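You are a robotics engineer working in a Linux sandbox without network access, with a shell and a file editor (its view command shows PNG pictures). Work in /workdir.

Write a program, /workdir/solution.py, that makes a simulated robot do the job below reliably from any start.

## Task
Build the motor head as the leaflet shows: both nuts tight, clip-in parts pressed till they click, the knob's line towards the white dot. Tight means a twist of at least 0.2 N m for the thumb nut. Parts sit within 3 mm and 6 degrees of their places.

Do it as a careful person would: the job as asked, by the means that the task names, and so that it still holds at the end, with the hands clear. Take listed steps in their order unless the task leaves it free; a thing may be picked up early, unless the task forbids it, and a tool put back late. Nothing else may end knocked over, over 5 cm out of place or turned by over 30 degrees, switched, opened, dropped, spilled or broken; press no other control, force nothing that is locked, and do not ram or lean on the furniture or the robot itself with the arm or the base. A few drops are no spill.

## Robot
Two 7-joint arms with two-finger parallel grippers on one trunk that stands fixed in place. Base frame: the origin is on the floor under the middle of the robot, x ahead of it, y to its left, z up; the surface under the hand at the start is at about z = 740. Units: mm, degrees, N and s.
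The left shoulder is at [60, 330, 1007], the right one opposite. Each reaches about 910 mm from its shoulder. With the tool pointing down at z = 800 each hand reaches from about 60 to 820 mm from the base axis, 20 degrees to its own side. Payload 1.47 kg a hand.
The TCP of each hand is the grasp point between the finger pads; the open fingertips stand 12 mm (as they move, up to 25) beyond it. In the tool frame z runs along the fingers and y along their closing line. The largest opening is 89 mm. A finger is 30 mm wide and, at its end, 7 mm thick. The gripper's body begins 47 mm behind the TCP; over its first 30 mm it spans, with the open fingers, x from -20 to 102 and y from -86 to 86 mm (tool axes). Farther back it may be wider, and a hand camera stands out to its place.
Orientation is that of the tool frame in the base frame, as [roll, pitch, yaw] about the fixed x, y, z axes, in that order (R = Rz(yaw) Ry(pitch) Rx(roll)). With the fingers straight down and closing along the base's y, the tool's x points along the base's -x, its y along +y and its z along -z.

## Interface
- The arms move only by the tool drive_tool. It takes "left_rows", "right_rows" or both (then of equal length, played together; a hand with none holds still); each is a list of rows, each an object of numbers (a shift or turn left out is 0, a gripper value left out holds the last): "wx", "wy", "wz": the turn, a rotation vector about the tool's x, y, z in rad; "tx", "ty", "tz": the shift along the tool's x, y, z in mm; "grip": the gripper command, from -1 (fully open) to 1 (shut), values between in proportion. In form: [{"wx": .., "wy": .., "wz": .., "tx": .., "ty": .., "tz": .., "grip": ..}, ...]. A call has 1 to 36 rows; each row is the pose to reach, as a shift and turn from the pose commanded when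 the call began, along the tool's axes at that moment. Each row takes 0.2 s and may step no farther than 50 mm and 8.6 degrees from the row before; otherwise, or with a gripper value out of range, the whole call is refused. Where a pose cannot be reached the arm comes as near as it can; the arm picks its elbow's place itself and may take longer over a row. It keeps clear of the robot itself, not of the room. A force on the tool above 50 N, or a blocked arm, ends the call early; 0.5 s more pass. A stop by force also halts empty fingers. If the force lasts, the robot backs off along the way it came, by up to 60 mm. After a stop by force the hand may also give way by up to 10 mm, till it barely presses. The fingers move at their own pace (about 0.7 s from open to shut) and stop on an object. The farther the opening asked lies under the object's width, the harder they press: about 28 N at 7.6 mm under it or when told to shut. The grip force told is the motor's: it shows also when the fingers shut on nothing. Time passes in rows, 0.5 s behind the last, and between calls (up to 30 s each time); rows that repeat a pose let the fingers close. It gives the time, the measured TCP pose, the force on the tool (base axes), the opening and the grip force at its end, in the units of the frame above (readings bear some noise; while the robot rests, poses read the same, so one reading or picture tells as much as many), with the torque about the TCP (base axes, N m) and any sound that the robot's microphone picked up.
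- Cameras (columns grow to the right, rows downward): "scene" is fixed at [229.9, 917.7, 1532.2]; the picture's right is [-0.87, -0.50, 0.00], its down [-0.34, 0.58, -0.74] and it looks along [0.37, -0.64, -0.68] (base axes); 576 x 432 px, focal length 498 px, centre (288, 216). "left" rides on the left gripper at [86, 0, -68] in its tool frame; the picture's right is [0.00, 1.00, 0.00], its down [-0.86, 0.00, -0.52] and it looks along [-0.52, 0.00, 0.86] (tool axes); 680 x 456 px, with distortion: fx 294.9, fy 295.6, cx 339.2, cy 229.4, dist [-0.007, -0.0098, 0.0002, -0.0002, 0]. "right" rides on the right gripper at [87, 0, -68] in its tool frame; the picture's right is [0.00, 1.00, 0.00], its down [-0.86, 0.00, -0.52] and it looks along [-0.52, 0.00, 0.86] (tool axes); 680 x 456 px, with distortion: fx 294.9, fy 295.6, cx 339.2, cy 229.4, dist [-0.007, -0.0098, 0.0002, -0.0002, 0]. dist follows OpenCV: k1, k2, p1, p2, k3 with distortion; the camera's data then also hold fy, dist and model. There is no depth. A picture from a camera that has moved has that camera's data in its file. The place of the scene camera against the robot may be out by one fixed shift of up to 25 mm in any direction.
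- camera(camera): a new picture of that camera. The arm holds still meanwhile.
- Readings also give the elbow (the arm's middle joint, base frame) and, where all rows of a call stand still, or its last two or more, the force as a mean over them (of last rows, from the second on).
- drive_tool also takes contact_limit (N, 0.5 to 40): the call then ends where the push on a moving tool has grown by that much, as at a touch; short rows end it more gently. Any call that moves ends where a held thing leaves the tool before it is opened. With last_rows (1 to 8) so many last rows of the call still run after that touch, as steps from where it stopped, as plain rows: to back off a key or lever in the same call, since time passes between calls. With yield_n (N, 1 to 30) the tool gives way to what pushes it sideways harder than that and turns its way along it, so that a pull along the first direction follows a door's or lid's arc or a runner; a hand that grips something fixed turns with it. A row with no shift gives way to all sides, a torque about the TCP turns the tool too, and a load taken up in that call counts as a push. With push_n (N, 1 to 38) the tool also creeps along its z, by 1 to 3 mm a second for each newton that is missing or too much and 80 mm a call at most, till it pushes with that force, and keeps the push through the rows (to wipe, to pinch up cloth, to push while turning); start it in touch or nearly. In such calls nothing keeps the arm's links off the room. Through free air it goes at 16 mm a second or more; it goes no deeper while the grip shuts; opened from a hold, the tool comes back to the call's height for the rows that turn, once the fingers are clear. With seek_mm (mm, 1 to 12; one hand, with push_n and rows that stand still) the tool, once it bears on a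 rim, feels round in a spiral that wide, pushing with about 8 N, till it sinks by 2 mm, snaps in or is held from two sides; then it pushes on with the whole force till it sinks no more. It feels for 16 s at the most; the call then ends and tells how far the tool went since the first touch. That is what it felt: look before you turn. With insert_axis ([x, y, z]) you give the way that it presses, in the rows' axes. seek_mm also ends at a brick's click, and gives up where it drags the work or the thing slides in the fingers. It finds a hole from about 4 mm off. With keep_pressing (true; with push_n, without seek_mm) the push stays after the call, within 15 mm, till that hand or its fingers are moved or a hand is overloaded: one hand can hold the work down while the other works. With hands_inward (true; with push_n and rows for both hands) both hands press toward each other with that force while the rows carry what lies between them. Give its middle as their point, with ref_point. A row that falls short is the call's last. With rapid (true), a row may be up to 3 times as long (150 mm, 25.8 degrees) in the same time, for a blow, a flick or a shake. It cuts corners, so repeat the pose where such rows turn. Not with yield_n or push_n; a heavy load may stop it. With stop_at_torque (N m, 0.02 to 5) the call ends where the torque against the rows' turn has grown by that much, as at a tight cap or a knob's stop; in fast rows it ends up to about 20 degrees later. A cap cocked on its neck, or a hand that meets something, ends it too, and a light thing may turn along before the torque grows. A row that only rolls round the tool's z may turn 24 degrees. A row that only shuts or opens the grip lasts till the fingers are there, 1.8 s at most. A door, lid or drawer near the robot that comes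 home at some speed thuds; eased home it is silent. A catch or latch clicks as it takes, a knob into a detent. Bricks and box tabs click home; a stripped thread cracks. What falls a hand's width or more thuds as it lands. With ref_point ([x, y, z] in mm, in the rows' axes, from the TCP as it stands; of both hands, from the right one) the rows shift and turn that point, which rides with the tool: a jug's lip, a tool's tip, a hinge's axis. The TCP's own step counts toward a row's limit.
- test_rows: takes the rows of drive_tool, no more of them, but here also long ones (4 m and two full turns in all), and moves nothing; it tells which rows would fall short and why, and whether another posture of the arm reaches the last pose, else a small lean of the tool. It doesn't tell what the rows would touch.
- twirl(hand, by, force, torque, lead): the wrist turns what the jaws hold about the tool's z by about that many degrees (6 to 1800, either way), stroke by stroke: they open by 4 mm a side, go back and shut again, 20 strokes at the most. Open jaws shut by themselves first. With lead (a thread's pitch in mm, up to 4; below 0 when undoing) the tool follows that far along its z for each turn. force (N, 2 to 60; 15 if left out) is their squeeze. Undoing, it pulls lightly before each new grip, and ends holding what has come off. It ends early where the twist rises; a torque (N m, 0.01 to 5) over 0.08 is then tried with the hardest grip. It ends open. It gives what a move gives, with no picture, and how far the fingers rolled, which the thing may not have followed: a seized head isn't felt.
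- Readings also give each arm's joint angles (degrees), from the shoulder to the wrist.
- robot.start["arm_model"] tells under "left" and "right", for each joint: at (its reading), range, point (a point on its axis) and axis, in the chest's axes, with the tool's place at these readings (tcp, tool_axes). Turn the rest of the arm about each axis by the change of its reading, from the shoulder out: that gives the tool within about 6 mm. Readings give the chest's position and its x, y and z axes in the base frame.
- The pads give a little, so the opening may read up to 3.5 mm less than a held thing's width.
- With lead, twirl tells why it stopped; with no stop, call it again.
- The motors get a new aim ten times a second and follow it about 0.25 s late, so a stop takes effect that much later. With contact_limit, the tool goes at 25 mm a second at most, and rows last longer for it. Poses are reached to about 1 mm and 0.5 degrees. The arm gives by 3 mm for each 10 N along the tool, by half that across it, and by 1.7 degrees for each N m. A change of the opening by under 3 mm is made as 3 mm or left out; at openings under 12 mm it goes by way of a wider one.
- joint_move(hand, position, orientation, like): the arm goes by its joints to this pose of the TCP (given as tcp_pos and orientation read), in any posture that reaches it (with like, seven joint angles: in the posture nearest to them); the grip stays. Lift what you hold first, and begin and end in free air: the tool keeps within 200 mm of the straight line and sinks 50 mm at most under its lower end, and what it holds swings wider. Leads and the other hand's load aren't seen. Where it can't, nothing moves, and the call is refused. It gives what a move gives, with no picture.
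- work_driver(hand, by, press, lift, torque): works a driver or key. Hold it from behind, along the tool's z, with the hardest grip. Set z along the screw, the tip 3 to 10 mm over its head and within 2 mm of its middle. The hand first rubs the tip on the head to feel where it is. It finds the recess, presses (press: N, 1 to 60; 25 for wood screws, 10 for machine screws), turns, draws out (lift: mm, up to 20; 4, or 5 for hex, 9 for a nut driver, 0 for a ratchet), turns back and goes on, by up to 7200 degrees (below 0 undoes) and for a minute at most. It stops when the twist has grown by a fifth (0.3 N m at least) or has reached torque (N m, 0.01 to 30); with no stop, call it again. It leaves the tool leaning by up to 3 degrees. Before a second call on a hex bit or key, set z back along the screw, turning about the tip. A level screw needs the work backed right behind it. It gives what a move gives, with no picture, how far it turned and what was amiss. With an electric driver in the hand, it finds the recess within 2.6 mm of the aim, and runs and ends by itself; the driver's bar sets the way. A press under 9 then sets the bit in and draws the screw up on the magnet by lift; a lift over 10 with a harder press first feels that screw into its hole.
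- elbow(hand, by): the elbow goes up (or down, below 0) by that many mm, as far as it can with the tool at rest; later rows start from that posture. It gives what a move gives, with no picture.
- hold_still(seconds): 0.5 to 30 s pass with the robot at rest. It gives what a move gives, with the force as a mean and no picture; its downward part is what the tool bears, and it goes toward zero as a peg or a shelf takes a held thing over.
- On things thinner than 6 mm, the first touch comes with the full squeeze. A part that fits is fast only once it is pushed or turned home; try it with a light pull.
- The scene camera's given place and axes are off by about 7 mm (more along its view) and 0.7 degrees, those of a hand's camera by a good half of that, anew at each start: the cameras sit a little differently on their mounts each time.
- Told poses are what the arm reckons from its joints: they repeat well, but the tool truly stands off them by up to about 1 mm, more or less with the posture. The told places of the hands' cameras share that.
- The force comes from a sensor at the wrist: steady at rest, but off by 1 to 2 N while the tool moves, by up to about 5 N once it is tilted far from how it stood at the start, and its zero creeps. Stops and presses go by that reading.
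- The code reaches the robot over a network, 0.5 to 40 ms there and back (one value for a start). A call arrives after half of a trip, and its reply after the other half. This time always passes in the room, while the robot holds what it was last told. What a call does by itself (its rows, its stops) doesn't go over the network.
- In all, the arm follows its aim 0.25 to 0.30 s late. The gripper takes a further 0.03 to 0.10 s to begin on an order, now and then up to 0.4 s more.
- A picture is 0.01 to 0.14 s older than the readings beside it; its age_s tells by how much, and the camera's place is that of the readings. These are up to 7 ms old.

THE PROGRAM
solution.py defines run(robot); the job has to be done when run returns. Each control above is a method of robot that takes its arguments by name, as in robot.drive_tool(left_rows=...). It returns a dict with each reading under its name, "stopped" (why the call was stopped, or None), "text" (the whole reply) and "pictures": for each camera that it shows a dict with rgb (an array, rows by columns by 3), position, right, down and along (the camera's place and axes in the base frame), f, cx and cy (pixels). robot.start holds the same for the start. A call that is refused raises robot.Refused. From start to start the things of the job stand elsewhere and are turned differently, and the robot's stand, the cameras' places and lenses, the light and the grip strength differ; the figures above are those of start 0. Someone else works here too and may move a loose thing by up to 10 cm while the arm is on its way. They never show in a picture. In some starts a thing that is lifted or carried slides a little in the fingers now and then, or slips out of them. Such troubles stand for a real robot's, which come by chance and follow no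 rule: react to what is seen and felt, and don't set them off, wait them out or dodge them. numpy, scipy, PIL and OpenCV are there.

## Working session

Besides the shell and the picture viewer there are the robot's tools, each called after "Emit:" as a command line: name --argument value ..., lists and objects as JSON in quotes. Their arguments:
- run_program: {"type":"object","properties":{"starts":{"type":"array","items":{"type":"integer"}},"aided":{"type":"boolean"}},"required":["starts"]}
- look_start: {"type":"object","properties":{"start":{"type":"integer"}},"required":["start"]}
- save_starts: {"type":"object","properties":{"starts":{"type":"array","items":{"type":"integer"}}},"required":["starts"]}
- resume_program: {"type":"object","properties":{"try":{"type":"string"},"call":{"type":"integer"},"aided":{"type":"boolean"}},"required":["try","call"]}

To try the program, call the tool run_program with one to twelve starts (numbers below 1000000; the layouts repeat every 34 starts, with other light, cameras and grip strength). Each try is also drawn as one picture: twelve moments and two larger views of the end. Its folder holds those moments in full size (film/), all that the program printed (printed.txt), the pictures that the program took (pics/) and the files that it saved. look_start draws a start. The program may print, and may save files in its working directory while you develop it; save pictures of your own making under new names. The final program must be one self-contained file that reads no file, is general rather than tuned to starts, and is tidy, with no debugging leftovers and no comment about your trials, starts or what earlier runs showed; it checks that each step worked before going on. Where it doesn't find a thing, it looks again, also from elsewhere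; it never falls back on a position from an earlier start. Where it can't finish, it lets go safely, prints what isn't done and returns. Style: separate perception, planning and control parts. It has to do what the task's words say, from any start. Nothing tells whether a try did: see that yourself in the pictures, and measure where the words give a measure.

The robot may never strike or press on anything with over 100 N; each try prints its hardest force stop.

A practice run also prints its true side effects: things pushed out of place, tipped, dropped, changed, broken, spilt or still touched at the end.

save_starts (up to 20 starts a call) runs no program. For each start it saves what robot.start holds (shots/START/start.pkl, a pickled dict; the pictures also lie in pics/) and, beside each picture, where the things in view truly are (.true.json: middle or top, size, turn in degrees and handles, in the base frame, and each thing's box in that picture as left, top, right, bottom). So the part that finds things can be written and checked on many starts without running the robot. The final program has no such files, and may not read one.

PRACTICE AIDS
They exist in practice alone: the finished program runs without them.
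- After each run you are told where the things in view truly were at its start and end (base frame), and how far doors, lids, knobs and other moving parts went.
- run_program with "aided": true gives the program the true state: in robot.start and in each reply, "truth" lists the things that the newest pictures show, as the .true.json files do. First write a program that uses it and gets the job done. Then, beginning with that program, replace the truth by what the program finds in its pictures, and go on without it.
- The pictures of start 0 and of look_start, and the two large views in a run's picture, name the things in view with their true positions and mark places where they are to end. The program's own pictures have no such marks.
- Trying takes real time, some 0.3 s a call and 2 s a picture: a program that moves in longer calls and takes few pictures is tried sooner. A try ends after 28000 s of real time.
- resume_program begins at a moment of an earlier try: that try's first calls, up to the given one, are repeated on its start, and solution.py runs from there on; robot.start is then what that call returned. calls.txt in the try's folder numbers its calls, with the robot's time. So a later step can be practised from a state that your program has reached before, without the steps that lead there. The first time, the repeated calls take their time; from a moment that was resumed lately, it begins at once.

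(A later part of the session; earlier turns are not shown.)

```bash
cd /workdir && cat src/40_planning.py
```

```text
# ======================================================================================
# Planning
# ======================================================================================

# ---- The arms ----

HANDS = ("left", "right")
SIDE = {"left": -1, "right": 1}
SHOULDER = {hand: np.array([60.0, -330.0 * SIDE[hand], 1007.0]) for hand in HANDS}
UPPER_ARM, FOREARM, WRIST_TO_TCP = np.array([52.5, 0, 293]), np.array([-77.5, 0, 342.5]), np.array([-76, 0, 246.8])
JOINT_RANGE = np.array([(-175, 175), (-116, 118), (-175, 175), (23, 181), (-175, 175), (-95, 178), (-175, 175)], float)
HALF_TURN = np.diag([-1.0, -1.0, 1.0])
ARM_RADIUS = 58


def spins(axis, radians):
    """Rotation matrices about the y or the z axis."""
    i, j, k = {"y": (2, 0, 1), "z": (0, 1, 2)}[axis]
    matrices = np.zeros(np.shape(radians) + (3, 3))
    matrices[..., i, i] = matrices[..., j, j] = np.cos(radians)
    matrices[..., j, i], matrices[..., i, j], matrices[..., k, k] = np.sin(radians), -np.sin(radians), 1
    return matrices


def joint_signs(hand):
    return np.where(np.arange(7) % 2, 1, SIDE[hand])


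def forward(hand, joints):
    """The tool's poses, the elbows and the wrists for rows of joint angles."""
    q = np.moveaxis(np.radians(joints * joint_signs(hand)), -1, 0)
    axes = spins("z", q[0]) @ spins("y", q[1]) @ spins("z", q[2])
    elbows, axes = SHOULDER[hand] + axes @ UPPER_ARM, axes @ spins("y", q[3])
    wrists, axes = elbows + axes @ FOREARM, axes @ spins("z", q[4]) @ spins("y", q[5])
    tools = np.tile(np.eye(4), axes.shape[:-2] + (1, 1))
    tools[..., :3, :3], tools[..., :3, 3] = axes @ spins("z", q[6]) @ HALF_TURN, wrists + axes @ WRIST_TO_TCP
    return tools, elbows, wrists


def postures(hand, tools, step):
    """The ways to reach each pose, for steps of the last joint: whose pose it is, joint angles, elbow and wrist."""
    rolls = np.radians(np.arange(-162, 163, step))
    owner, q7 = (a.ravel() for a in np.meshgrid(np.arange(len(tools)), rolls, indexing="ij"))
    last = tools[owner, :3, :3] @ HALF_TURN @ spins("z", -q7)
    reach = tools[owner, :3, 3] - SHOULDER[hand] - last @ WRIST_TO_TCP
    upper, fore = np.linalg.norm(UPPER_ARM), np.linalg.norm(FOREARM)
    bend = (dot(reach, reach) - upper ** 2 - fore ** 2) / (2 * upper * fore)
    q4 = np.arccos(np.clip(bend, -1, 1)) + np.arctan2(*UPPER_ARM[::2]) - np.arctan2(*FOREARM[::2])
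    span, seen = spins("y", -q4) @ UPPER_ARM + FOREARM, np.einsum("nji,nj->ni", last, reach)
    flex = span[:, 2] / np.hypot(seen[:, 0], seen[:, 2])
    possible = (np.abs(bend) < 1) & (np.abs(flex) < 1)
    owner, q7, last, reach, q4, span, seen, flex = (a[possible] for a in (owner, q7, last, reach, q4, span, seen, flex))
    ways = []
    for wrist_way in (1, -1):
        q6 = np.arctan2(-seen[:, 0], seen[:, 2]) + wrist_way * np.arccos(flex)
        axes = last @ spins("y", -q6)
        local = np.einsum("nji,nj->ni", axes, reach)
        q5 = np.arctan2(span[:, 1], span[:, 0]) - np.arctan2(local[:, 1], local[:, 0])
        axes = axes @ spins("z", -q5) @ spins("y", -q4)
        for s in (1, -1):
            q = np.stack([np.arctan2(s * axes[:, 1, 2], s * axes[:, 0, 2]), s * np.arccos(np.clip(axes[:, 2, 2], -1, 1)),
                          np.arctan2(s * axes[:, 2, 1], -s * axes[:, 2, 0]), q4, q5, q6, q7], 1)
            joints = (np.degrees(q) * joint_signs(hand) + 180) % 360 - 180
            ways.append((owner, joints, SHOULDER[hand] + axes @ UPPER_ARM, SHOULDER[hand] + reach))
    return [np.concatenate(column) for column in zip(*ways)]


def forearm_lift(relief, elbows, wrists):
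    """How much higher forearms would have to be to clear what is on the table."""
    points = wrists[..., None, :] + np.linspace(0, 1, 7)[:, None] * (elbows - wrists)[..., None, :]
    return relief.lift(points - ARM_RADIUS * Z, ARM_RADIUS)


def best_postures(hand, tools, relief, step=3, like=None):
    """For each pose the easiest posture, or one like a given one, and its strain (inf if there is none)."""
    owner, joints, elbows, wrists = postures(hand, tools, step)
    room = np.minimum(joints - JOINT_RANGE[:, 0], JOINT_RANGE[:, 1] - joints)
    arm = unit(wrists - SHOULDER[hand])
    elbow_side = elbows - SHOULDER[hand] - dot(elbows - SHOULDER[hand], arm)[:, None] * arm
    swivel = np.degrees(np.arccos(np.clip(dot(unit(elbow_side), unit(Z - arm[:, 2:] * arm)), -1, 1)))
    outside = np.linalg.norm((wrists - SHOULDER[hand])[:, :2], axis=1)
    strain = ((np.maximum(40 - room, 0) ** 2).sum(1) / 100 + (swivel / 25) ** 2 + np.abs(joints[:, 2:5:2]).sum(1) / 60
              + np.maximum(260 - outside, 0) / 20 + np.clip(15 - joints[:, 5], 0, 20) / 8)
    fit = (room.min(1) > 12) & (swivel < 70) & (outside > 150) & (np.abs(joints[:, 2:5:2]).max(1) < 125)
    fit[fit] = forearm_lift(relief, elbows[fit], wrists[fit]) < -5
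    rank = strain if like is None else strain + np.abs(joints - like).sum(1) / 8
    order = np.flatnonzero(fit)[np.argsort(-rank[fit])]
    chosen, strains = np.zeros((len(tools), 7)), np.full(len(tools), np.inf)
    chosen[owner[order]], strains[owner[order]] = joints[order], strain[order]
    return chosen, strains


def posture_for(hand, tool, relief, like=None):
    joints, strains = best_postures(hand, tool[None], relief, 1, like)
    return joints[0] if np.isfinite(strains[0]) else None


# ---- Room for the hand ----

class Relief:
    """The height of the table and of some things on it, for each square mm. Before the table there is room below."""

    CORNER, SIZE, COARSE = np.array([100, -750]), (1100, 1800), 4

    def __init__(self, things, table):
        self.heights, self.widened = np.full(self.SIZE, TABLE_TOP, np.float32), {}
        if table is not None:
            self.heights[:int(table.low[0] - self.CORNER[0]) - 10] -= 60
        for thing in things:
            back = inverse(thing.pose)
            ray = np.where(np.abs(back[:3, 2]) < 1e-9, 1e-9, -back[:3, 2])
            for solid in thing.kind.shape.bulk:
                hull = moved(thing.pose, solid.hull_points())[:, :2] - self.CORNER
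                low, high = (np.clip(p, 0, self.SIZE).astype(int) for p in (hull.min(0) - 1, hull.max(0) + 2))
                if (high > low).all():
                    starts = ground_grid(low + self.CORNER, high + self.CORNER - 1, 1, 1500.0)
                    flat = moved(back, starts.reshape(-1, 3))
                    tops = 1500 - solid.hit(flat, np.broadcast_to(ray, flat.shape)).reshape(starts.shape[:2])
                    window = self.heights[low[0]:high[0], low[1]:high[1]]
                    np.maximum(window, tops, out=window)
        self.level = 25 + max([TABLE_TOP + DECK.shape.high[2]] + [
            moved(t.pose, t.kind.shape.hull)[:, 2].max() for t in things if t.kind is not LEAFLET])

    def lift(self, points, margin):
        """How much higher sets of points would have to be to clear all that lies within a margin around them."""
        cell = 1 if margin < 8 else self.COARSE
        if margin not in self.widened:
            steps = np.arange(-(margin // cell), margin // cell + 1)
            disc = (np.hypot(*np.meshgrid(steps, steps)) <= margin / cell + 0.3).astype(np.uint8)
            blocks = cv2.dilate(self.heights, np.ones((cell, cell), np.uint8))[::cell, ::cell]
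            self.widened[margin] = cv2.dilate(blocks, disc)
        heights = self.widened[margin]
        i, j = (np.clip((points[..., k] - self.CORNER[k]) / cell + 0.5, 0, heights.shape[k] - 1).astype(np.int32)
                for k in (0, 1))
        return (heights[i, j] - points[..., 2]).max(-1)


def relief_without(world, *left_out):
    return Relief(world.others(*left_out), world.table)


@functools.lru_cache(maxsize=None)
def hand_points(opening):
    """Points on the fingers' edges, and more sparsely on the rest of the hand, in the tool frame."""
    solids = hand_kind(round(opening)).shape.solids
    fingers = [s for s in solids if s.half[1] < 6.5]
    rest = [s for s in solids if s not in fingers]
    tips = np.vstack([np.r_[s.hull_points(), s.edge_samples(4)[:, :3]] for s in fingers])
    body = np.vstack([np.r_[s.edge_samples(16)[:, :3], s.surface_samples(18)[0], s.hull_points()[::3 if s.round else 1]]
                      for s in rest])
    return tips.astype(np.float32), body.astype(np.float32)


def underside(points, cell):
    """The lowest of the points over each square of a grid."""
    points = points[np.argsort(points[:, 2])]
    return points[np.unique(np.floor(points[:, :2] / cell) @ (1, 4096), return_index=True)[1]]


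def hand_lift(relief, rotation, positions, openings, margin):
    """How much higher a hand at each of some positions would have to be, to keep a margin from what is around."""
    tips, body = (np.vstack(sets) @ rotation.T.astype(np.float32) for sets in zip(*map(hand_points, openings)))
    positions = np.asarray(positions, np.float32)[..., None, :]
    return np.maximum(relief.lift(positions + underside(tips, 1.5), margin),
                      relief.lift(positions + underside(body, 7), 4 + 2 * margin) + 2 * margin)


def lowest_point(tool, opening, load):
    """The height of the lowest point of a hand and of its load (points in the tool frame)."""
    return moved(tool, np.vstack([*hand_points(opening), load]))[:, 2].min()


# ---- Grasps ----

PAD_HALF_WIDTH, PAD_LENGTH = 15.0, 36.0
TIGHT, ROOMY = 2, 5       # margins about the fingers
FINGER_GAP = 5.0          # between an open finger and the part


@dataclass(eq=False)
class Grasps:
    """Grasps of one kind with the same turn of the tool against the part: the tool's positions, and their costs."""
    grip: Grip
    rotation: np.ndarray
    positions: np.ndarray
    costs: np.ndarray

    @property
    def openings(self):
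        return self.grip.width, min(self.grip.width + 2 * FINGER_GAP, OPEN)


def pad_places(grip, pitch):
    """Where the patch's middle may lie in the tool's x and z so that the pads hold well, and at what cost."""
    step = np.clip(np.hypot(*grip.patch) / 10, 1.5, 4)
    patch = np.array([(a, b) for a in spread(grip.patch[0] / 2, step) for b in spread(grip.patch[1] / 2, step / 2)])
    cosine, sine = np.cos(np.radians(pitch)), np.sin(np.radians(pitch))
    on_pad = patch @ np.array([[cosine, sine], [sine, -cosine]])
    tip, span = fingertip(grip.width), np.abs(on_pad).max(0)
    across = np.arange(0, PAD_HALF_WIDTH + span[0], 2 * step) if pitch % 180 else np.array([0.0, 8.0])
    depths = np.arange(tip - 22, tip + span[1], step / (1 if pitch % 180 else 2))
    places = np.array([(x, z) for x in np.r_[across, -across[1:]] for z in depths])
    spots = places[:, None] + on_pad
    inset = np.minimum(np.minimum(PAD_HALF_WIDTH - np.abs(spots[..., 0]), tip - spots[..., 1]),
                       spots[..., 1] - tip + PAD_LENGTH)
    held = np.clip(inset, 0, 1)
    weights = held / np.maximum(held.sum(1, keepdims=True), 1e-9)
    middle = weights @ patch
    extent = np.sqrt(12 * np.maximum(weights @ dot(patch, patch) - dot(middle, middle), 0))
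    wanted, deepest = min(np.sqrt(12 * patch.var(0).sum()), 22), inset.max(1)
    costs = (12 * np.maximum(1 - extent / wanted, 0) + np.maximum(7 - deepest, 0) + 0.25 * np.abs(middle[:, 0])
             + 0.05 * np.abs(weights[:, None] @ spots)[:, 0, 0] + grip.penalty)
    good = (extent > min(4, 0.8 * wanted)) & (deepest > 3.4)
    return places[good], costs[good]


@functools.lru_cache(maxsize=None)
def grasps_of(kind):
    """All ways to hold a kind, in its own frame, leaving out those that its symmetries give."""
    found = []
    for grip, pitch in itertools.product(kind.grips, range(-165, 181, 15)):
        up = X if grip.axis is Z else Z
        centred = grip.axis is not Z and not np.any(grip.centre[:2])
        for side in (1,) if centred and (kind.order != 1 or grip.headings > 1) else (1, -1):
            if abs(pitch) > grip.steepest or grip.axis is Z and not 0 <= pitch < 360 / (kind.order or 360):
                continue
            y = side * grip.axis
            rotation = np.stack([np.cross(y, -up), y, -up], 1) @ turn(Y, pitch)[:3, :3]
            places, costs = pad_places(grip, pitch)
            positions = grip.centre - places @ rotation.T[::2]
            grasps = Grasps(grip, rotation, positions, costs)
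            tips, body = (np.vstack(sets) @ rotation.T for sets in zip(*map(hand_points, grasps.openings)))
            body = body[np.linalg.norm(body + positions.mean(0) - kind.shape.centre, axis=1) < kind.shape.radius + 40]
            free = kind.shape.clearance(positions[:, None] + tips).min(1) > -1
            free &= kind.shape.clearance(positions[:, None] + body).min(1, initial=9) > 2.5
            for spin in spins("z", 2 * np.pi * np.arange(grip.headings) / grip.headings) if free.any() else ():
                found.append(Grasps(grip, spin @ rotation, positions[free] @ spin.T, costs[free]))
    return found


class Site:
    """A pose of a part, lying free or set into a base, with what it costs each hand to hold it there in each way."""

    def __init__(self, kind, place, relief, base=None, penalty=0.0):
        self.kind, self.pose, self.base = kind, place, base
        self.entry = kind.entry if base else 0.0
        families = grasps_of(kind)
        ends = np.cumsum([0] + [len(family.costs) for family in families])
        self.costs = np.full((len(HANDS), ends[-1]), np.inf)
        self.tools, self.gaps = np.zeros(self.costs.shape + (4, 4)), np.zeros(self.costs.shape)
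        stances = []
        for index, frame in itertools.product(range(len(families)), place @ np.array(kind.symmetries(24))):
            stance = self._stance(families[index], frame, relief)
            if stance is not None:
                stances.append((np.arange(ends[index], ends[index + 1]), *stance))
        if not stances:
            return
        typical = np.array([tools[costs.argmin()] for _, tools, costs, _ in stances])
        for h, hand in enumerate(HANDS):
            strains = np.maximum(*(best_postures(hand, shift(z=up) @ typical, relief)[1] for up in (0, 45)))
            for (rows, tools, costs, gaps), strain in zip(stances, strains):
                better = costs + strain + penalty < self.costs[h, rows]
                self.costs[h, rows[better]] = (costs + strain + penalty)[better]
                self.tools[h, rows[better]], self.gaps[h, rows[better]] = tools[better], gaps[better]

    def _stance(self, family, frame, relief):
        """The tool's poses for some grasps, what it costs to be there, and how far above its place the part is let go."""
        rotation = frame[:3, :3] @ family.rotation
        tilt = 180 - lean(rotation)
        if tilt > 91 or abs(rotation[2, 1]) > 0.3 or rotation[2, 0] < -0.6:
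            return None
        positions = moved(frame, family.positions)
        screwed = self.kind is NUT and self.entry > 0
        allowed = 0.0 if screwed else max(self.entry - 4, 0)
        lift = hand_lift(relief, rotation, positions, family.openings, TIGHT) + 1.2
        free = lift <= allowed
< truncated lines 279-312 >
...."""
    families, costs = grasps_of(part.kind), link_costs(start, goal)
    index = index or np.unravel_index(costs.argmin(), costs.shape)
    family = families[np.searchsorted(np.cumsum([len(f.costs) for f in families]), index[1], "right")]
    place = goal.tools[index] @ inverse(start.tools[index]) @ start.pose
    return Transfer(part, start, HANDS[index[0]], index, family, start.tools[index], place, goal.base, costs[index])


def misfit(part, seat):
    """How far a part is off a seat: sideways, upwards and in angle."""
    offsets = [inverse(seat) @ part.pose @ symmetry for symmetry in part.kind.symmetries(1)]
    angles = [angle_between(offset, UPRIGHT) if part.kind.order else lean(offset) for offset in offsets]
    x, y, z = offsets[np.argmin(angles)][:3, 3]
    return np.hypot(x, y), z, min(angles)


def lodged(world, kind, seat):
    """A part that has entered a seat already, if there is one."""
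    for part in world.loose():
        aside, height, angle = misfit(part, seat)
        if part.kind is kind and aside < 2.5 and abs(height) < kind.entry - 2 and angle < 6:
            return part
    return None


# ---- Moving a part to its seat, with stops on the way where one grasp won't do ----

STOP_COST = 9.0


def free_spots(kind, relief, table, near, count, keep_off=()):
    """Roomy places on the table, well within reach, some way from each other, and off some (point, radius)."""
    bare = (relief.heights[::5, ::5] <= TABLE_TOP).astype(np.uint8)
    grid = ground_grid(Relief.CORNER, Relief.CORNER + Relief.SIZE - 5, 5, TABLE_TOP)
    size = np.linalg.norm(kind.shape.hull[:, :2] - kind.shape.centre[:2], axis=1).max()
    size = kind.shape.radius if kind.rare_rests or len(kind.rests) > 1 else size
    room = np.min([5 * cv2.distanceTransform(bare, cv2.DIST_L2, 5), table.inset(grid) - 20,
                   *(np.linalg.norm((grid - point)[..., :2], axis=2) - radius for point, radius in keep_off)], 0) - size
    ranges = np.array([np.linalg.norm((grid - SHOULDER[hand])[..., :2], axis=2) for hand in HANDS])
    merit = (np.minimum(room, 60) - 0.3 * np.maximum(ranges[0] - 560, 0) - 0.3 * np.maximum(380 - ranges.min(0), 0)
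             - 0.03 * np.linalg.norm(grid - near, axis=2))
    merit[room < 12], spots = -np.inf, []
    for k in range(count):
        shared = merit - 0.3 * np.maximum(ranges[1] - 600, 0) * (k % 2)
        if np.isfinite(shared.max()):
            spots.append(grid[np.unravel_index(shared.argmax(), merit.shape)])
            merit[np.linalg.norm(grid - spots[-1], axis=2) < 70] = -np.inf
    return spots


def stops(kind, spot, relief, rests=None):
    """Sites at a spot on the table where a part can be put down to be taken anew."""
    for rest in rests or kind.rests + tuple(r for r in kind.rare_rests if abs(r[2, 2]) < 0.5):
        standing = rest is UPRIGHT
        span = 360 / (kind.order or 360) if standing else 180 if kind.reversible else 360
        for angle in np.arange(0, span, 30):
            place = shift(*spot[:2]) @ turn(Z, angle) @ kind.resting(rest)
            yield Site(kind, place, relief, penalty=0 if standing else 2)


def plan_transfer(world, part, base, seat, left_out=()):
    """The first move of the cheapest chain of moves that brings a part to its seat; None if there is none."""
    kind, relief = part.kind, relief_without(world, part, *left_out)
    start, goal = Site(kind, part.pose, relief), Site(kind, base.pose @ seat, relief, base)
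    if not (np.isfinite(start.costs).any() and np.isfinite(goal.costs).any()):
        return None
    total, best = link_costs(start, goal).min(), goal
    if total < 2.2 * STOP_COST:
        return link(part, start, goal)
    sites = [Site(kind, rack.pose @ nest, relief, rack, STOP_COST) for rack, nest in world.berths(kind, NESTS)
             if lodged(world, kind, rack.pose @ nest) is None]
    for spot in free_spots(kind, relief, world.table, part.centre, 6):
        sites += stops(kind, spot, relief)
        onward = [link_costs(site, goal).min() for site in sites]
        hopeful = [(sites[k], onward[k]) for k in np.argsort(onward)[:8]]
        for site, direct in zip(sites, onward):
            first = link_costs(start, site).min() + STOP_COST
            if first < total:
                rest = min([direct] + [link_costs(site, other).min() + STOP_COST + last for other, last in hopeful])
                if first + rest < total:
                    best, total = site, first + rest
        if total < 4 * STOP_COST:
            break
    trace("plan", kind.name, total)
    return link(part, start, best) if np.isfinite(total) else None


def plan_aside(world, part, keep_off=(), held=None):
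    """A move that puts a part down at a roomy place off the deck; or such an end for a move that is under way."""
    kind, relief = part.kind, relief_without(world, part)
    start = held.start if held else Site(kind, part.pose, relief)
    if not np.isfinite(start.costs).any():
        return None
    keep_off = [*keep_off, *((deck.centre, 190) for deck in world.of(DECK))]
    spots = free_spots(kind, relief, world.table, part.centre, 6, keep_off)
    for rests, spot in itertools.product((None, (pose(start.pose[:3, :3]),)), spots):
        sites = list(stops(kind, spot, relief, rests))
        costs = [link_costs(start, site)[held.index if held else ...].min() for site in sites]
        if np.isfinite(min(costs)):
            return link(part, start, sites[np.argmin(costs)], held and held.index)
    return None


def blockers(world, part, base, seat):
    """Loose things without which a part could be brought to its seat."""
    ends = np.array([part.centre, (base.pose @ seat)[:3, 3]])
    others = [thing for thing in world.loose() if thing is not part]
    near = sorted(others, key=lambda thing: clearance(ends, [thing], 300).min() - thing.centre[2])[:6]
    for count in range(1, len(near) + 1):
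        needed = near[:count]
        if plan_transfer(world, part, base, seat, needed):
            for thing in near[:count - 1]:
                fewer = [other for other in needed if other is not thing]
                needed = fewer if plan_transfer(world, part, base, seat, fewer) else needed
            return needed
    return []


def next_move(world, parts, base, seat):
    """The next move towards having one of some parts in a seat: of that part, or of what is in its way."""
    parts = sorted(parts, key=lambda part: distance(part.pose, base.pose @ seat))
    direct = (plan_transfer(world, part, base, seat) for part in parts)
    clearing = (plan_aside(world, blocker, [(part.centre, 150)])
                for part in parts for blocker in blockers(world, part, base, seat))
    return next(filter(None, itertools.chain(direct, clearing)), None)


# ---- Making ready ----

VERTICAL_REACH = 690.0  # from the shoulder, with the tool straight down over the cover
WELL_RADIUS = 66.5


def finished_build(deck):
    """All parts as they will sit on a deck, in the order of the steps."""
    frames, parts = {DECK: deck.pose}, []
    for kind, base_kind, seat in STEPS:
        frames[kind] = frames[base_kind] @ seat
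        parts.append(Thing(kind, frames[kind]))
    return parts


def boxed_in(world, deck):
    """The loose parts that couldn't be taken any more when their turn has come."""
    loose, build = world.loose(), finished_build(deck)
    for part in loose:
        if np.linalg.norm(part.centre - deck.centre) < 290 and part.kind.shape.radius < 100:
            earlier = itertools.takewhile(lambda thing: thing.kind is not part.kind, build)
            if not np.isfinite(Site(part.kind, part.pose, Relief([*world.others(*loose), *earlier], world.table)).costs).any():
                yield part


def plan_drag(world, deck):
    """The shift that brings all seats of a deck within reach, if any is needed, and the loose things in its way."""
    seats = np.array([part.pose[:3, 3] for part in finished_build(deck) if part.kind is not POST])
    reaches = (SHOULDER["left"] - seats) * (1, 1, 0)
    farthest = max(reaches, key=np.linalg.norm)
    excess, options = np.linalg.norm(farthest) - VERTICAL_REACH, []
    for angle in (0, 15, -15, 30, -30, 45, -45) if excess > 4 else ():
        way = turn(Z, angle)[:3, :3] @ unit(farthest) * min(excess / np.cos(np.radians(angle)), 42)
        swept = moved(deck.pose, DECK.shape.points[::3]) + np.linspace(0.2, 1.1, 5)[:, None, None] * way
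        hit = [thing for thing in world.others(*world.built()) if clearance(swept, [thing], 5).min() < 3]
        if all(thing in world.loose() for thing in hit):
            options.append((len(hit) + abs(angle) / 25, way, hit))
    return min(options, key=lambda option: option[0])[1:] if options else (None, [])


def hooking_pose(hand, deck, way, relief, like):
    """The pose in which the shut fingers stand in the deck's well, at its wall on one side; None if there is none."""
    point = moved(deck.pose, (0, 0, WELL_FLOOR + 8 + fingertip(0))) + unit(way) * (WELL_RADIUS - 26)
    tools = [shift(*point) @ turn(Z, heading(way) + side) @ turn(X, 180) for side in (90, -90)]
    return easiest(hand, tools, 0, relief, like)


# ---- Pressing, looking and getting there ----

def easiest(hand, tools, opening, relief, like):
    """Of some poses of the tool the one with the most room and the least strain; None if none will do."""
    joints, strains = best_postures(hand, np.array(tools), relief, like=like)
    costs = strains + np.abs(joints - like).sum(1) / 60
    for k in np.flatnonzero(np.isfinite(costs)):
        tight, roomy = (hand_lift(relief, tools[k][:3, :3], tools[k][:3, 3], (opening,), m) for m in (TIGHT, ROOMY))
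        costs[k] += np.inf if tight > 0.5 else 3 * (roomy > 0) + (180 - lean(tools[k])) / 2
    return tools[costs.argmin()] if np.isfinite(costs.min()) else None


def pressing_pose(hand, point, opening, relief, like):
    """The pose in which the fingertips bear on a point from above; None if there is none."""
    tools = []
    for tilt, angle in itertools.product((0, 15, -15, 30), range(0, 360, 15)):
        edge = shift(15.5 * np.sign(tilt), 0, -fingertip(opening))
        tools.append(shift(*point) @ turn(Z, angle) @ turn(X, 180) @ turn(Y, tilt) @ edge)
    return easiest(hand, tools, opening, relief, like)


def next_offset(misses):
    """Where to feel next for a part's place: near where it was seen, off earlier misses, and towards the deeper ones."""
    spots = ground_grid((-5, -5), (5, 5), 0.25, 0).reshape(-1, 3)
    merit = -dot(spots, spots) / (2 * 1.6 ** 2)
    for offset, height in misses:
        square = dot(spots - offset, spots - offset)
        depth = np.clip(np.median([h for _, h in misses]) - height, -1, 2)
        merit += np.log(1 - 0.97 * np.exp(-square / (2 * 0.75 ** 2))) + 0.7 * depth * np.exp(-square / (2 * 1.5 ** 2))
    return spots[merit.argmax()]


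CAMERA_IN_TOOL = pose(Rotation.from_matrix([[0, -0.857, -0.516], [1, 0, 0], [0, -0.516, 0.857]]).as_matrix(), (86.5, 0, -68))


def looking_pose(eye, target, bearing):
    """The tool's pose in which its camera looks at a target, with the picture's top towards a bearing."""
    along, top = unit(np.subtract(target, eye, dtype=float)), turn(Z, bearing)[:3, 0]
    down = unit(dot(top, along) * along - top)
    return pose(np.stack([np.cross(down, along), down, along], 1), eye) @ inverse(CAMERA_IN_TOOL)


def viewpoint(hand, point, side, relief, like):
    """A pose at the height of travel whose camera sees a place from about one side; None if there is none."""
    inward, height = unit((SHOULDER[hand] - point) * (1, 1, 0)), relief.level + 125 - point[2]
    pulls, bearings = np.array(list(itertools.product((0, 60, 130, 220, -80), range(0, 360, 30)))).T
    tools = np.array([looking_pose(point + 110 * turn(Z, side)[:3, 0] + pull * inward + height * Z, point, bearing)
                      for pull, bearing in zip(pulls, bearings)])
    joints, strains = best_postures(hand, tools, relief, like=like)
    costs = strains + np.abs(joints - like).sum(1) / 60 + np.abs(pulls) / 12
    for k in np.argsort(costs)[:np.isfinite(costs).sum()]:
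        if hand_lift(relief, tools[k][:3, :3], tools[k][:3, 3], (OPEN,), 12) < -10:
            return tools[k]
    return None


def parking_pose(hand):
    return shift(270, -620 * SIDE[hand], 1080) @ turn(Z, -55 * SIDE[hand]) @ turn(X, 180)


def ladder(hand, tool, opening, load, relief, like=None):
    """Poses from a tool's pose up to the height of travel, as straight up as the arm can go, and the top's posture."""
    rise = max(relief.level - lowest_point(tool, opening, load), 0)
    inward, rungs = unit((SHOULDER[hand] - tool[:3, 3]) * (1, 1, 0)), []
    for height in np.linspace(0, rise, 2 + int(rise / 45)):
        for pull in (0, 8, 16, 30, 50, 80, -20, -50) if height else (0,):
            rung = shift(*(height * Z + pull * inward)) @ tool
            joints = posture_for(hand, rung, relief, like)
            if joints is not None:
                rungs.append(rung)
                like = joints
                break
        else:
            rungs.append(shift(z=height) @ tool)
    return rungs, like


def route(hand, start, goal, opening, load, relief, splits=3):
    """Postures that lead to a goal posture such that the moves by the joints between them stay high and straight."""
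    shares = np.linspace(0, 1, 21)[:, None]
    tools, elbows, wrists = forward(hand, start + shares * (goal - start))
    points = np.vstack([hand_points(opening)[0][::8], hand_points(opening)[1][::4], load])
    swept, places = points @ tools[:, :3, :3].transpose(0, 2, 1) + tools[:, None, :3, 3], tools[:, :3, 3]
    chord = places[0] + shares * (places[-1] - places[0])
    lifts = np.maximum(relief.lift(swept, 20) + 12, forearm_lift(relief, elbows, wrists) + 10)
    lifts = np.maximum(lifts, relief.level - 15 - swept[..., 2].min(1))
    tilts = np.array([180 - lean(tool) for tool in tools])
    good = (lifts.max() <= max(lifts[0], lifts[-1], 0) + 2 and np.linalg.norm(places - chord, axis=1).max() < 130
            and places[:, 2].min() > places[[0, -1], 2].min() - 30 and tilts.max() < tilts[[0, -1]].max() + 12)
    if good or not splits:
        return [goal]
    middle = tools[10].copy()
    if tilts[10] > tilts[[0, -1]].max():
        middle = turn(unit(np.cross(middle[:3, 2], -Z)), tilts[10] - tilts[[0, -1]].mean()) @ middle
    for outward, extra in itertools.product((0.5, 1, 0, -0.5), (8, 40, 80)):
        middle[:3, 3] = chord[10] + outward * (places[10] - chord[10]) * (1, 1, 0)
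        middle[2, 3] += extra + max(relief.level - lowest_point(middle, opening, load), 0)
        via = posture_for(hand, middle, relief, (start + goal) / 2) if relief.lift(moved(middle, points), 20) < -20 else None
        if via is not None and np.abs(via - (start + goal) / 2).max() < 60:
            return [*route(hand, start, via, opening, load, relief, splits - 1),
                    *route(hand, via, goal, opening, load, relief, splits - 1)]
    return [goal]
```

```bash
cd /workdir && sed -n 272,316p src/40_planning.py; cat src/50_control.py
```

```text
        if tilt > 91 or abs(rotation[2, 1]) > 0.3 or rotation[2, 0] < -0.6:
            return None
        positions = moved(frame, family.positions)
        screwed = self.kind is NUT and self.entry > 0
        allowed = 0.0 if screwed else max(self.entry - 4, 0)
        lift = hand_lift(relief, rotation, positions, family.openings, TIGHT) + 1.2
        free = lift <= allowed
        if screwed:
            free &= (tilt < 1) & (np.linalg.norm(family.positions[:, :2], axis=1) < 0.1)
        if not free.any():
            return None
        gaps, cramped = np.maximum(lift, 0), np.zeros(len(lift))
        cramped[free] = hand_lift(relief, rotation, positions[free], family.openings, ROOMY) + 2.5 - gaps[free]
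        shallow = np.maximum(min(self.entry, 9) - self.entry + gaps, 0)
        costs = ((tilt / 30) ** 2 + 15 * abs(rotation[2, 1]) + np.clip(cramped, 0, 4) + 2 * shallow
                 + np.minimum(gaps, 1) + 0.1 * gaps)
        tools = np.tile(pose(rotation), (len(positions), 1, 1))
        tools[:, :3, 3] = positions
        return tools, np.where(free, costs, np.inf), gaps


@dataclass(eq=False)
class Transfer:
    """One move of a part by one hand."""
    part: Thing
    start: Site
    hand: str
    index: tuple          # of the hand and the grasp in a site's tables
    grasps: Grasps
    take: np.ndarray      # the tool's pose at the part
    place: np.ndarray     # the part's pose at its goal
    base: Thing           # what it is set into there, if anything
    cost: float


def link_costs(start, goal):
    return start.costs + goal.costs + np.concatenate([family.costs for family in grasps_of(start.kind)])


def link(part, start, goal, index=None):
    """The move from one site to another with a given grasp, or with the best."""
    families, costs = grasps_of(part.kind), link_costs(start, goal)
    index = index or np.unravel_index(costs.argmin(), costs.shape)
    family = families[np.searchsorted(np.cumsum([len(f.costs) for f in families]), index[1], "right")]
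    place = goal.tools[index] @ inverse(start.tools[index]) @ start.pose


# ======================================================================================
# Control
# ======================================================================================

class Setback(Exception):
    """A step didn't go as planned, and has to be tried anew after a fresh look."""


class Refusal(Setback):
    """The robot refused a move."""


GIVE = np.array([0.25, 0.25, 0.5])  # mm by which the arm yields to each N, sideways and upwards


class Arm:
    """One arm with its gripper and its camera, and the part that it holds."""

    def __init__(self, robot, hand, readings, world):
        self.robot, self.hand, self.readings, self.world = robot, hand, readings, world
        self.part, self.part_in_hand, self.least_width, self.clicks = None, None, 0.0, 0
        self.aim = self.tool

    def reading(self, name):
        return np.array(self.readings[f"{self.hand}_{name}"], float)

    @property
    def tool(self):
        axes = Rotation.from_euler("xyz", self.reading("orientation"), degrees=True).as_matrix()
        return pose(axes, self.reading("tcp_pos"))

    @property
    def joints(self):
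        return self.reading("joint angles")

    @property
    def force(self):
        return self.reading("ft_force")

    @property
    def opening(self):
        return int(np.clip(self.reading("grip_width").round(), 0, 89))

    @property
    def load(self):
        """Points on the outside of the held part, in the tool frame."""
        return moved(self.part_in_hand, self.part.kind.shape.hull) if self.part else np.zeros((0, 3))

    def call(self, control, **arguments):
        try:
            reply = getattr(self.robot, control)(**arguments)
        except self.robot.Refused as refusal:
            trace("REFUSED", control, refusal)
            raise Refusal(f"{control} was refused: {refusal}") from None
        self.readings.update(reply)
        self.clicks += bool(re.search(r"heard:.*(snap|click)", reply["text"]))
        if self.part:
            self.part.pose = self.tool @ self.part_in_hand
        trace("call", self, control, arguments, reply)
        if self.part and self.reading("grip_width") < self.least_width:
            part, self.part, self.aim = self.part, None, self.tool
            self.world.things.remove(part)
            raise Setback(f"the {part.kind.name} slipped out of the fingers")
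        return reply

    def drive(self, rows, **options):
        return self.call("drive_tool", **{f"{self.hand}_rows": rows}, **options)

    def arrive(self, aim):
        """Notes the commanded pose, about which the measured one scatters, unless the tool stands well off it."""
        tool = self.tool
        self.aim = pose(aim[:3, :3] if angle_between(aim, tool) < 0.45 else tool[:3, :3],
                        aim[:3, 3] if distance(aim, tool) < 1.1 else tool[:3, 3])

    def follow(self, waypoints, step, **options):
        """Sends the commanded pose straight through poses, by that many mm a row; gives why it was stopped, if it was."""
        path = [self.aim]
        for goal in waypoints:
            start = path[-1]
            count = int(np.ceil(max(distance(start, goal) / step, angle_between(start, goal) / 6, 1)))
            path += [between(start, goal, (k + 1) / count) for k in range(count)]
        path.append(path[-1])
        for first in range(0, len(path) - 1, 36):
            leg = path[first:first + 37]
            changes = [inverse(leg[0]) @ goal for goal in leg[1:]]
            rows = [dict(zip(("tx", "ty", "tz", "wx", "wy", "wz"), map(float, [*c[:3, 3], *rotation_vector(c)])))
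                    for c in changes]
            stopped, self.aim = self.drive(rows, **options)["stopped"], leg[-1]
            if stopped:
                way = unit(leg[-1][:3, 3] - leg[0][:3, 3])
                self.aim = shift(*way * dot(way, self.tool[:3, 3] - self.aim[:3, 3])) @ self.aim
                return stopped
        return None

    def move(self, *waypoints, step=35.0):
        """Goes straight through poses in free air."""
        stopped = self.follow(waypoints, step)
        self.arrive(self.aim)
        if stopped:
            raise Setback(f"the {self.hand} arm was stopped: {stopped}")

    def feel(self, goal, limit, step=1.2):
        """Goes towards a pose till it is there or meets a force; tells whether it met one."""
        touched = bool(self.follow([goal], step, contact_limit=limit))
        if not touched:
            self.arrive(goal)
        return touched

    def press(self, most, done):
        """From a touch, bears straight down with a rising force till something is done, and eases off again."""
        rest, touch = self.force, self.aim
        for wanted in [force for force in (7, 14, 21, 28, 34, 40) if force < most] + [most]:
            change = GIVE * (self.force - rest - wanted * Z)
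            if self.follow([shift(*change) @ self.aim], 1.2) or done():
                break
        self.move(shift(z=2) @ touch, step=4)

    def settle(self, goal, step=20.0):
        """Goes to a pose, and makes up for what it is still off."""
        for _ in range(3):
            if distance(self.aim, goal) < 0.2 and angle_between(self.aim, goal) < 0.1:
                return
            self.move(goal, step=step)
        if distance(self.tool, goal) > 2.5 or angle_between(self.tool, goal) > 1.5:
            raise Setback(f"the {self.hand} arm fell short")

    def grip(self, opening):
        command = float(np.clip(1 - 2 * opening / OPEN, -1, 1))
        self.drive([{"grip": command}, {"grip": command}])

    def relief(self):
        return Relief(self.world.others(self.part))

    def rise(self):
        """Goes straight up to the height of travel."""
        rungs, _ = ladder(self.hand, self.tool, self.opening, self.load, self.relief(), self.joints)
        if distance(rungs[0], rungs[-1]) > 5:
            self.move(*rungs[1:], step=25)

    def travel(self, tool, joints=None):
        """Goes from one pose at the height of travel to another."""
        relief = self.relief()
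        joints = posture_for(self.hand, tool, relief) if joints is None else joints
        if joints is None:
            raise Setback(f"the {self.hand} arm can't reach there")
        stages = route(self.hand, self.joints, joints, self.opening, self.load, relief)
        for stage, goal in zip(stages, [*forward(self.hand, np.array(stages))[0][:-1], tool]):
            self.swing(goal, stage)

    def swing(self, tool, joints, splits=3):
        """One move by the joints. It is made in halves where the wrist is about straight, or where it is refused."""
        change, bends = np.abs(joints - self.joints), (joints[5], self.joints[5])
        if change.max() < 8 or not splits:
            self.move(tool)
            return
        if splits == 1 or change[4:].max() < 36 or min(bends) > 20 or max(bends) < -20:
            angles = Rotation.from_matrix(tool[:3, :3]).as_euler("xyz", degrees=True)
            try:
                stopped = self.call("joint_move", hand=self.hand, position=tool[:3, 3].tolist(),
                                    orientation=angles.tolist(), like=joints.tolist())["stopped"]
            except Refusal:
                pass
            else:
                self.arrive(tool)
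                if stopped:
                    raise Setback(f"the {self.hand} arm was stopped: {stopped}")
                return
        middle = (self.joints + joints) / 2
        self.swing(forward(self.hand, middle)[0], middle, splits - 1)
        self.swing(tool, joints, splits - 1)

    def hover(self, tool):
        """Goes high above a pose; gives the way down to it."""
        rungs, joints = ladder(self.hand, tool, self.opening, self.load, self.relief())
        self.travel(rungs[-1], joints)
        return rungs[-2::-1]

    def look(self):
        picture = self.call("camera", camera=self.hand)["pictures"][self.hand]
        return View(picture, self.world.cameras[self.hand], Thing(hand_kind(self.opening), self.tool))

    def take(self, part, grip):
        """Shuts the fingers on a part."""
        asked = max(grip.width - part.kind.squeeze, 0)
        self.grip(asked)
        width = self.reading("grip_width")
        if not grip.width - 9 < width < grip.width + 2.5:
            raise Setback(f"the fingers didn't close on the {part.kind.name}")
        self.part, self.part_in_hand, self.least_width = part, inverse(self.tool) @ part.pose, width - 7

    def let_go(self, opening):
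        self.part = None
        self.grip(opening)
```

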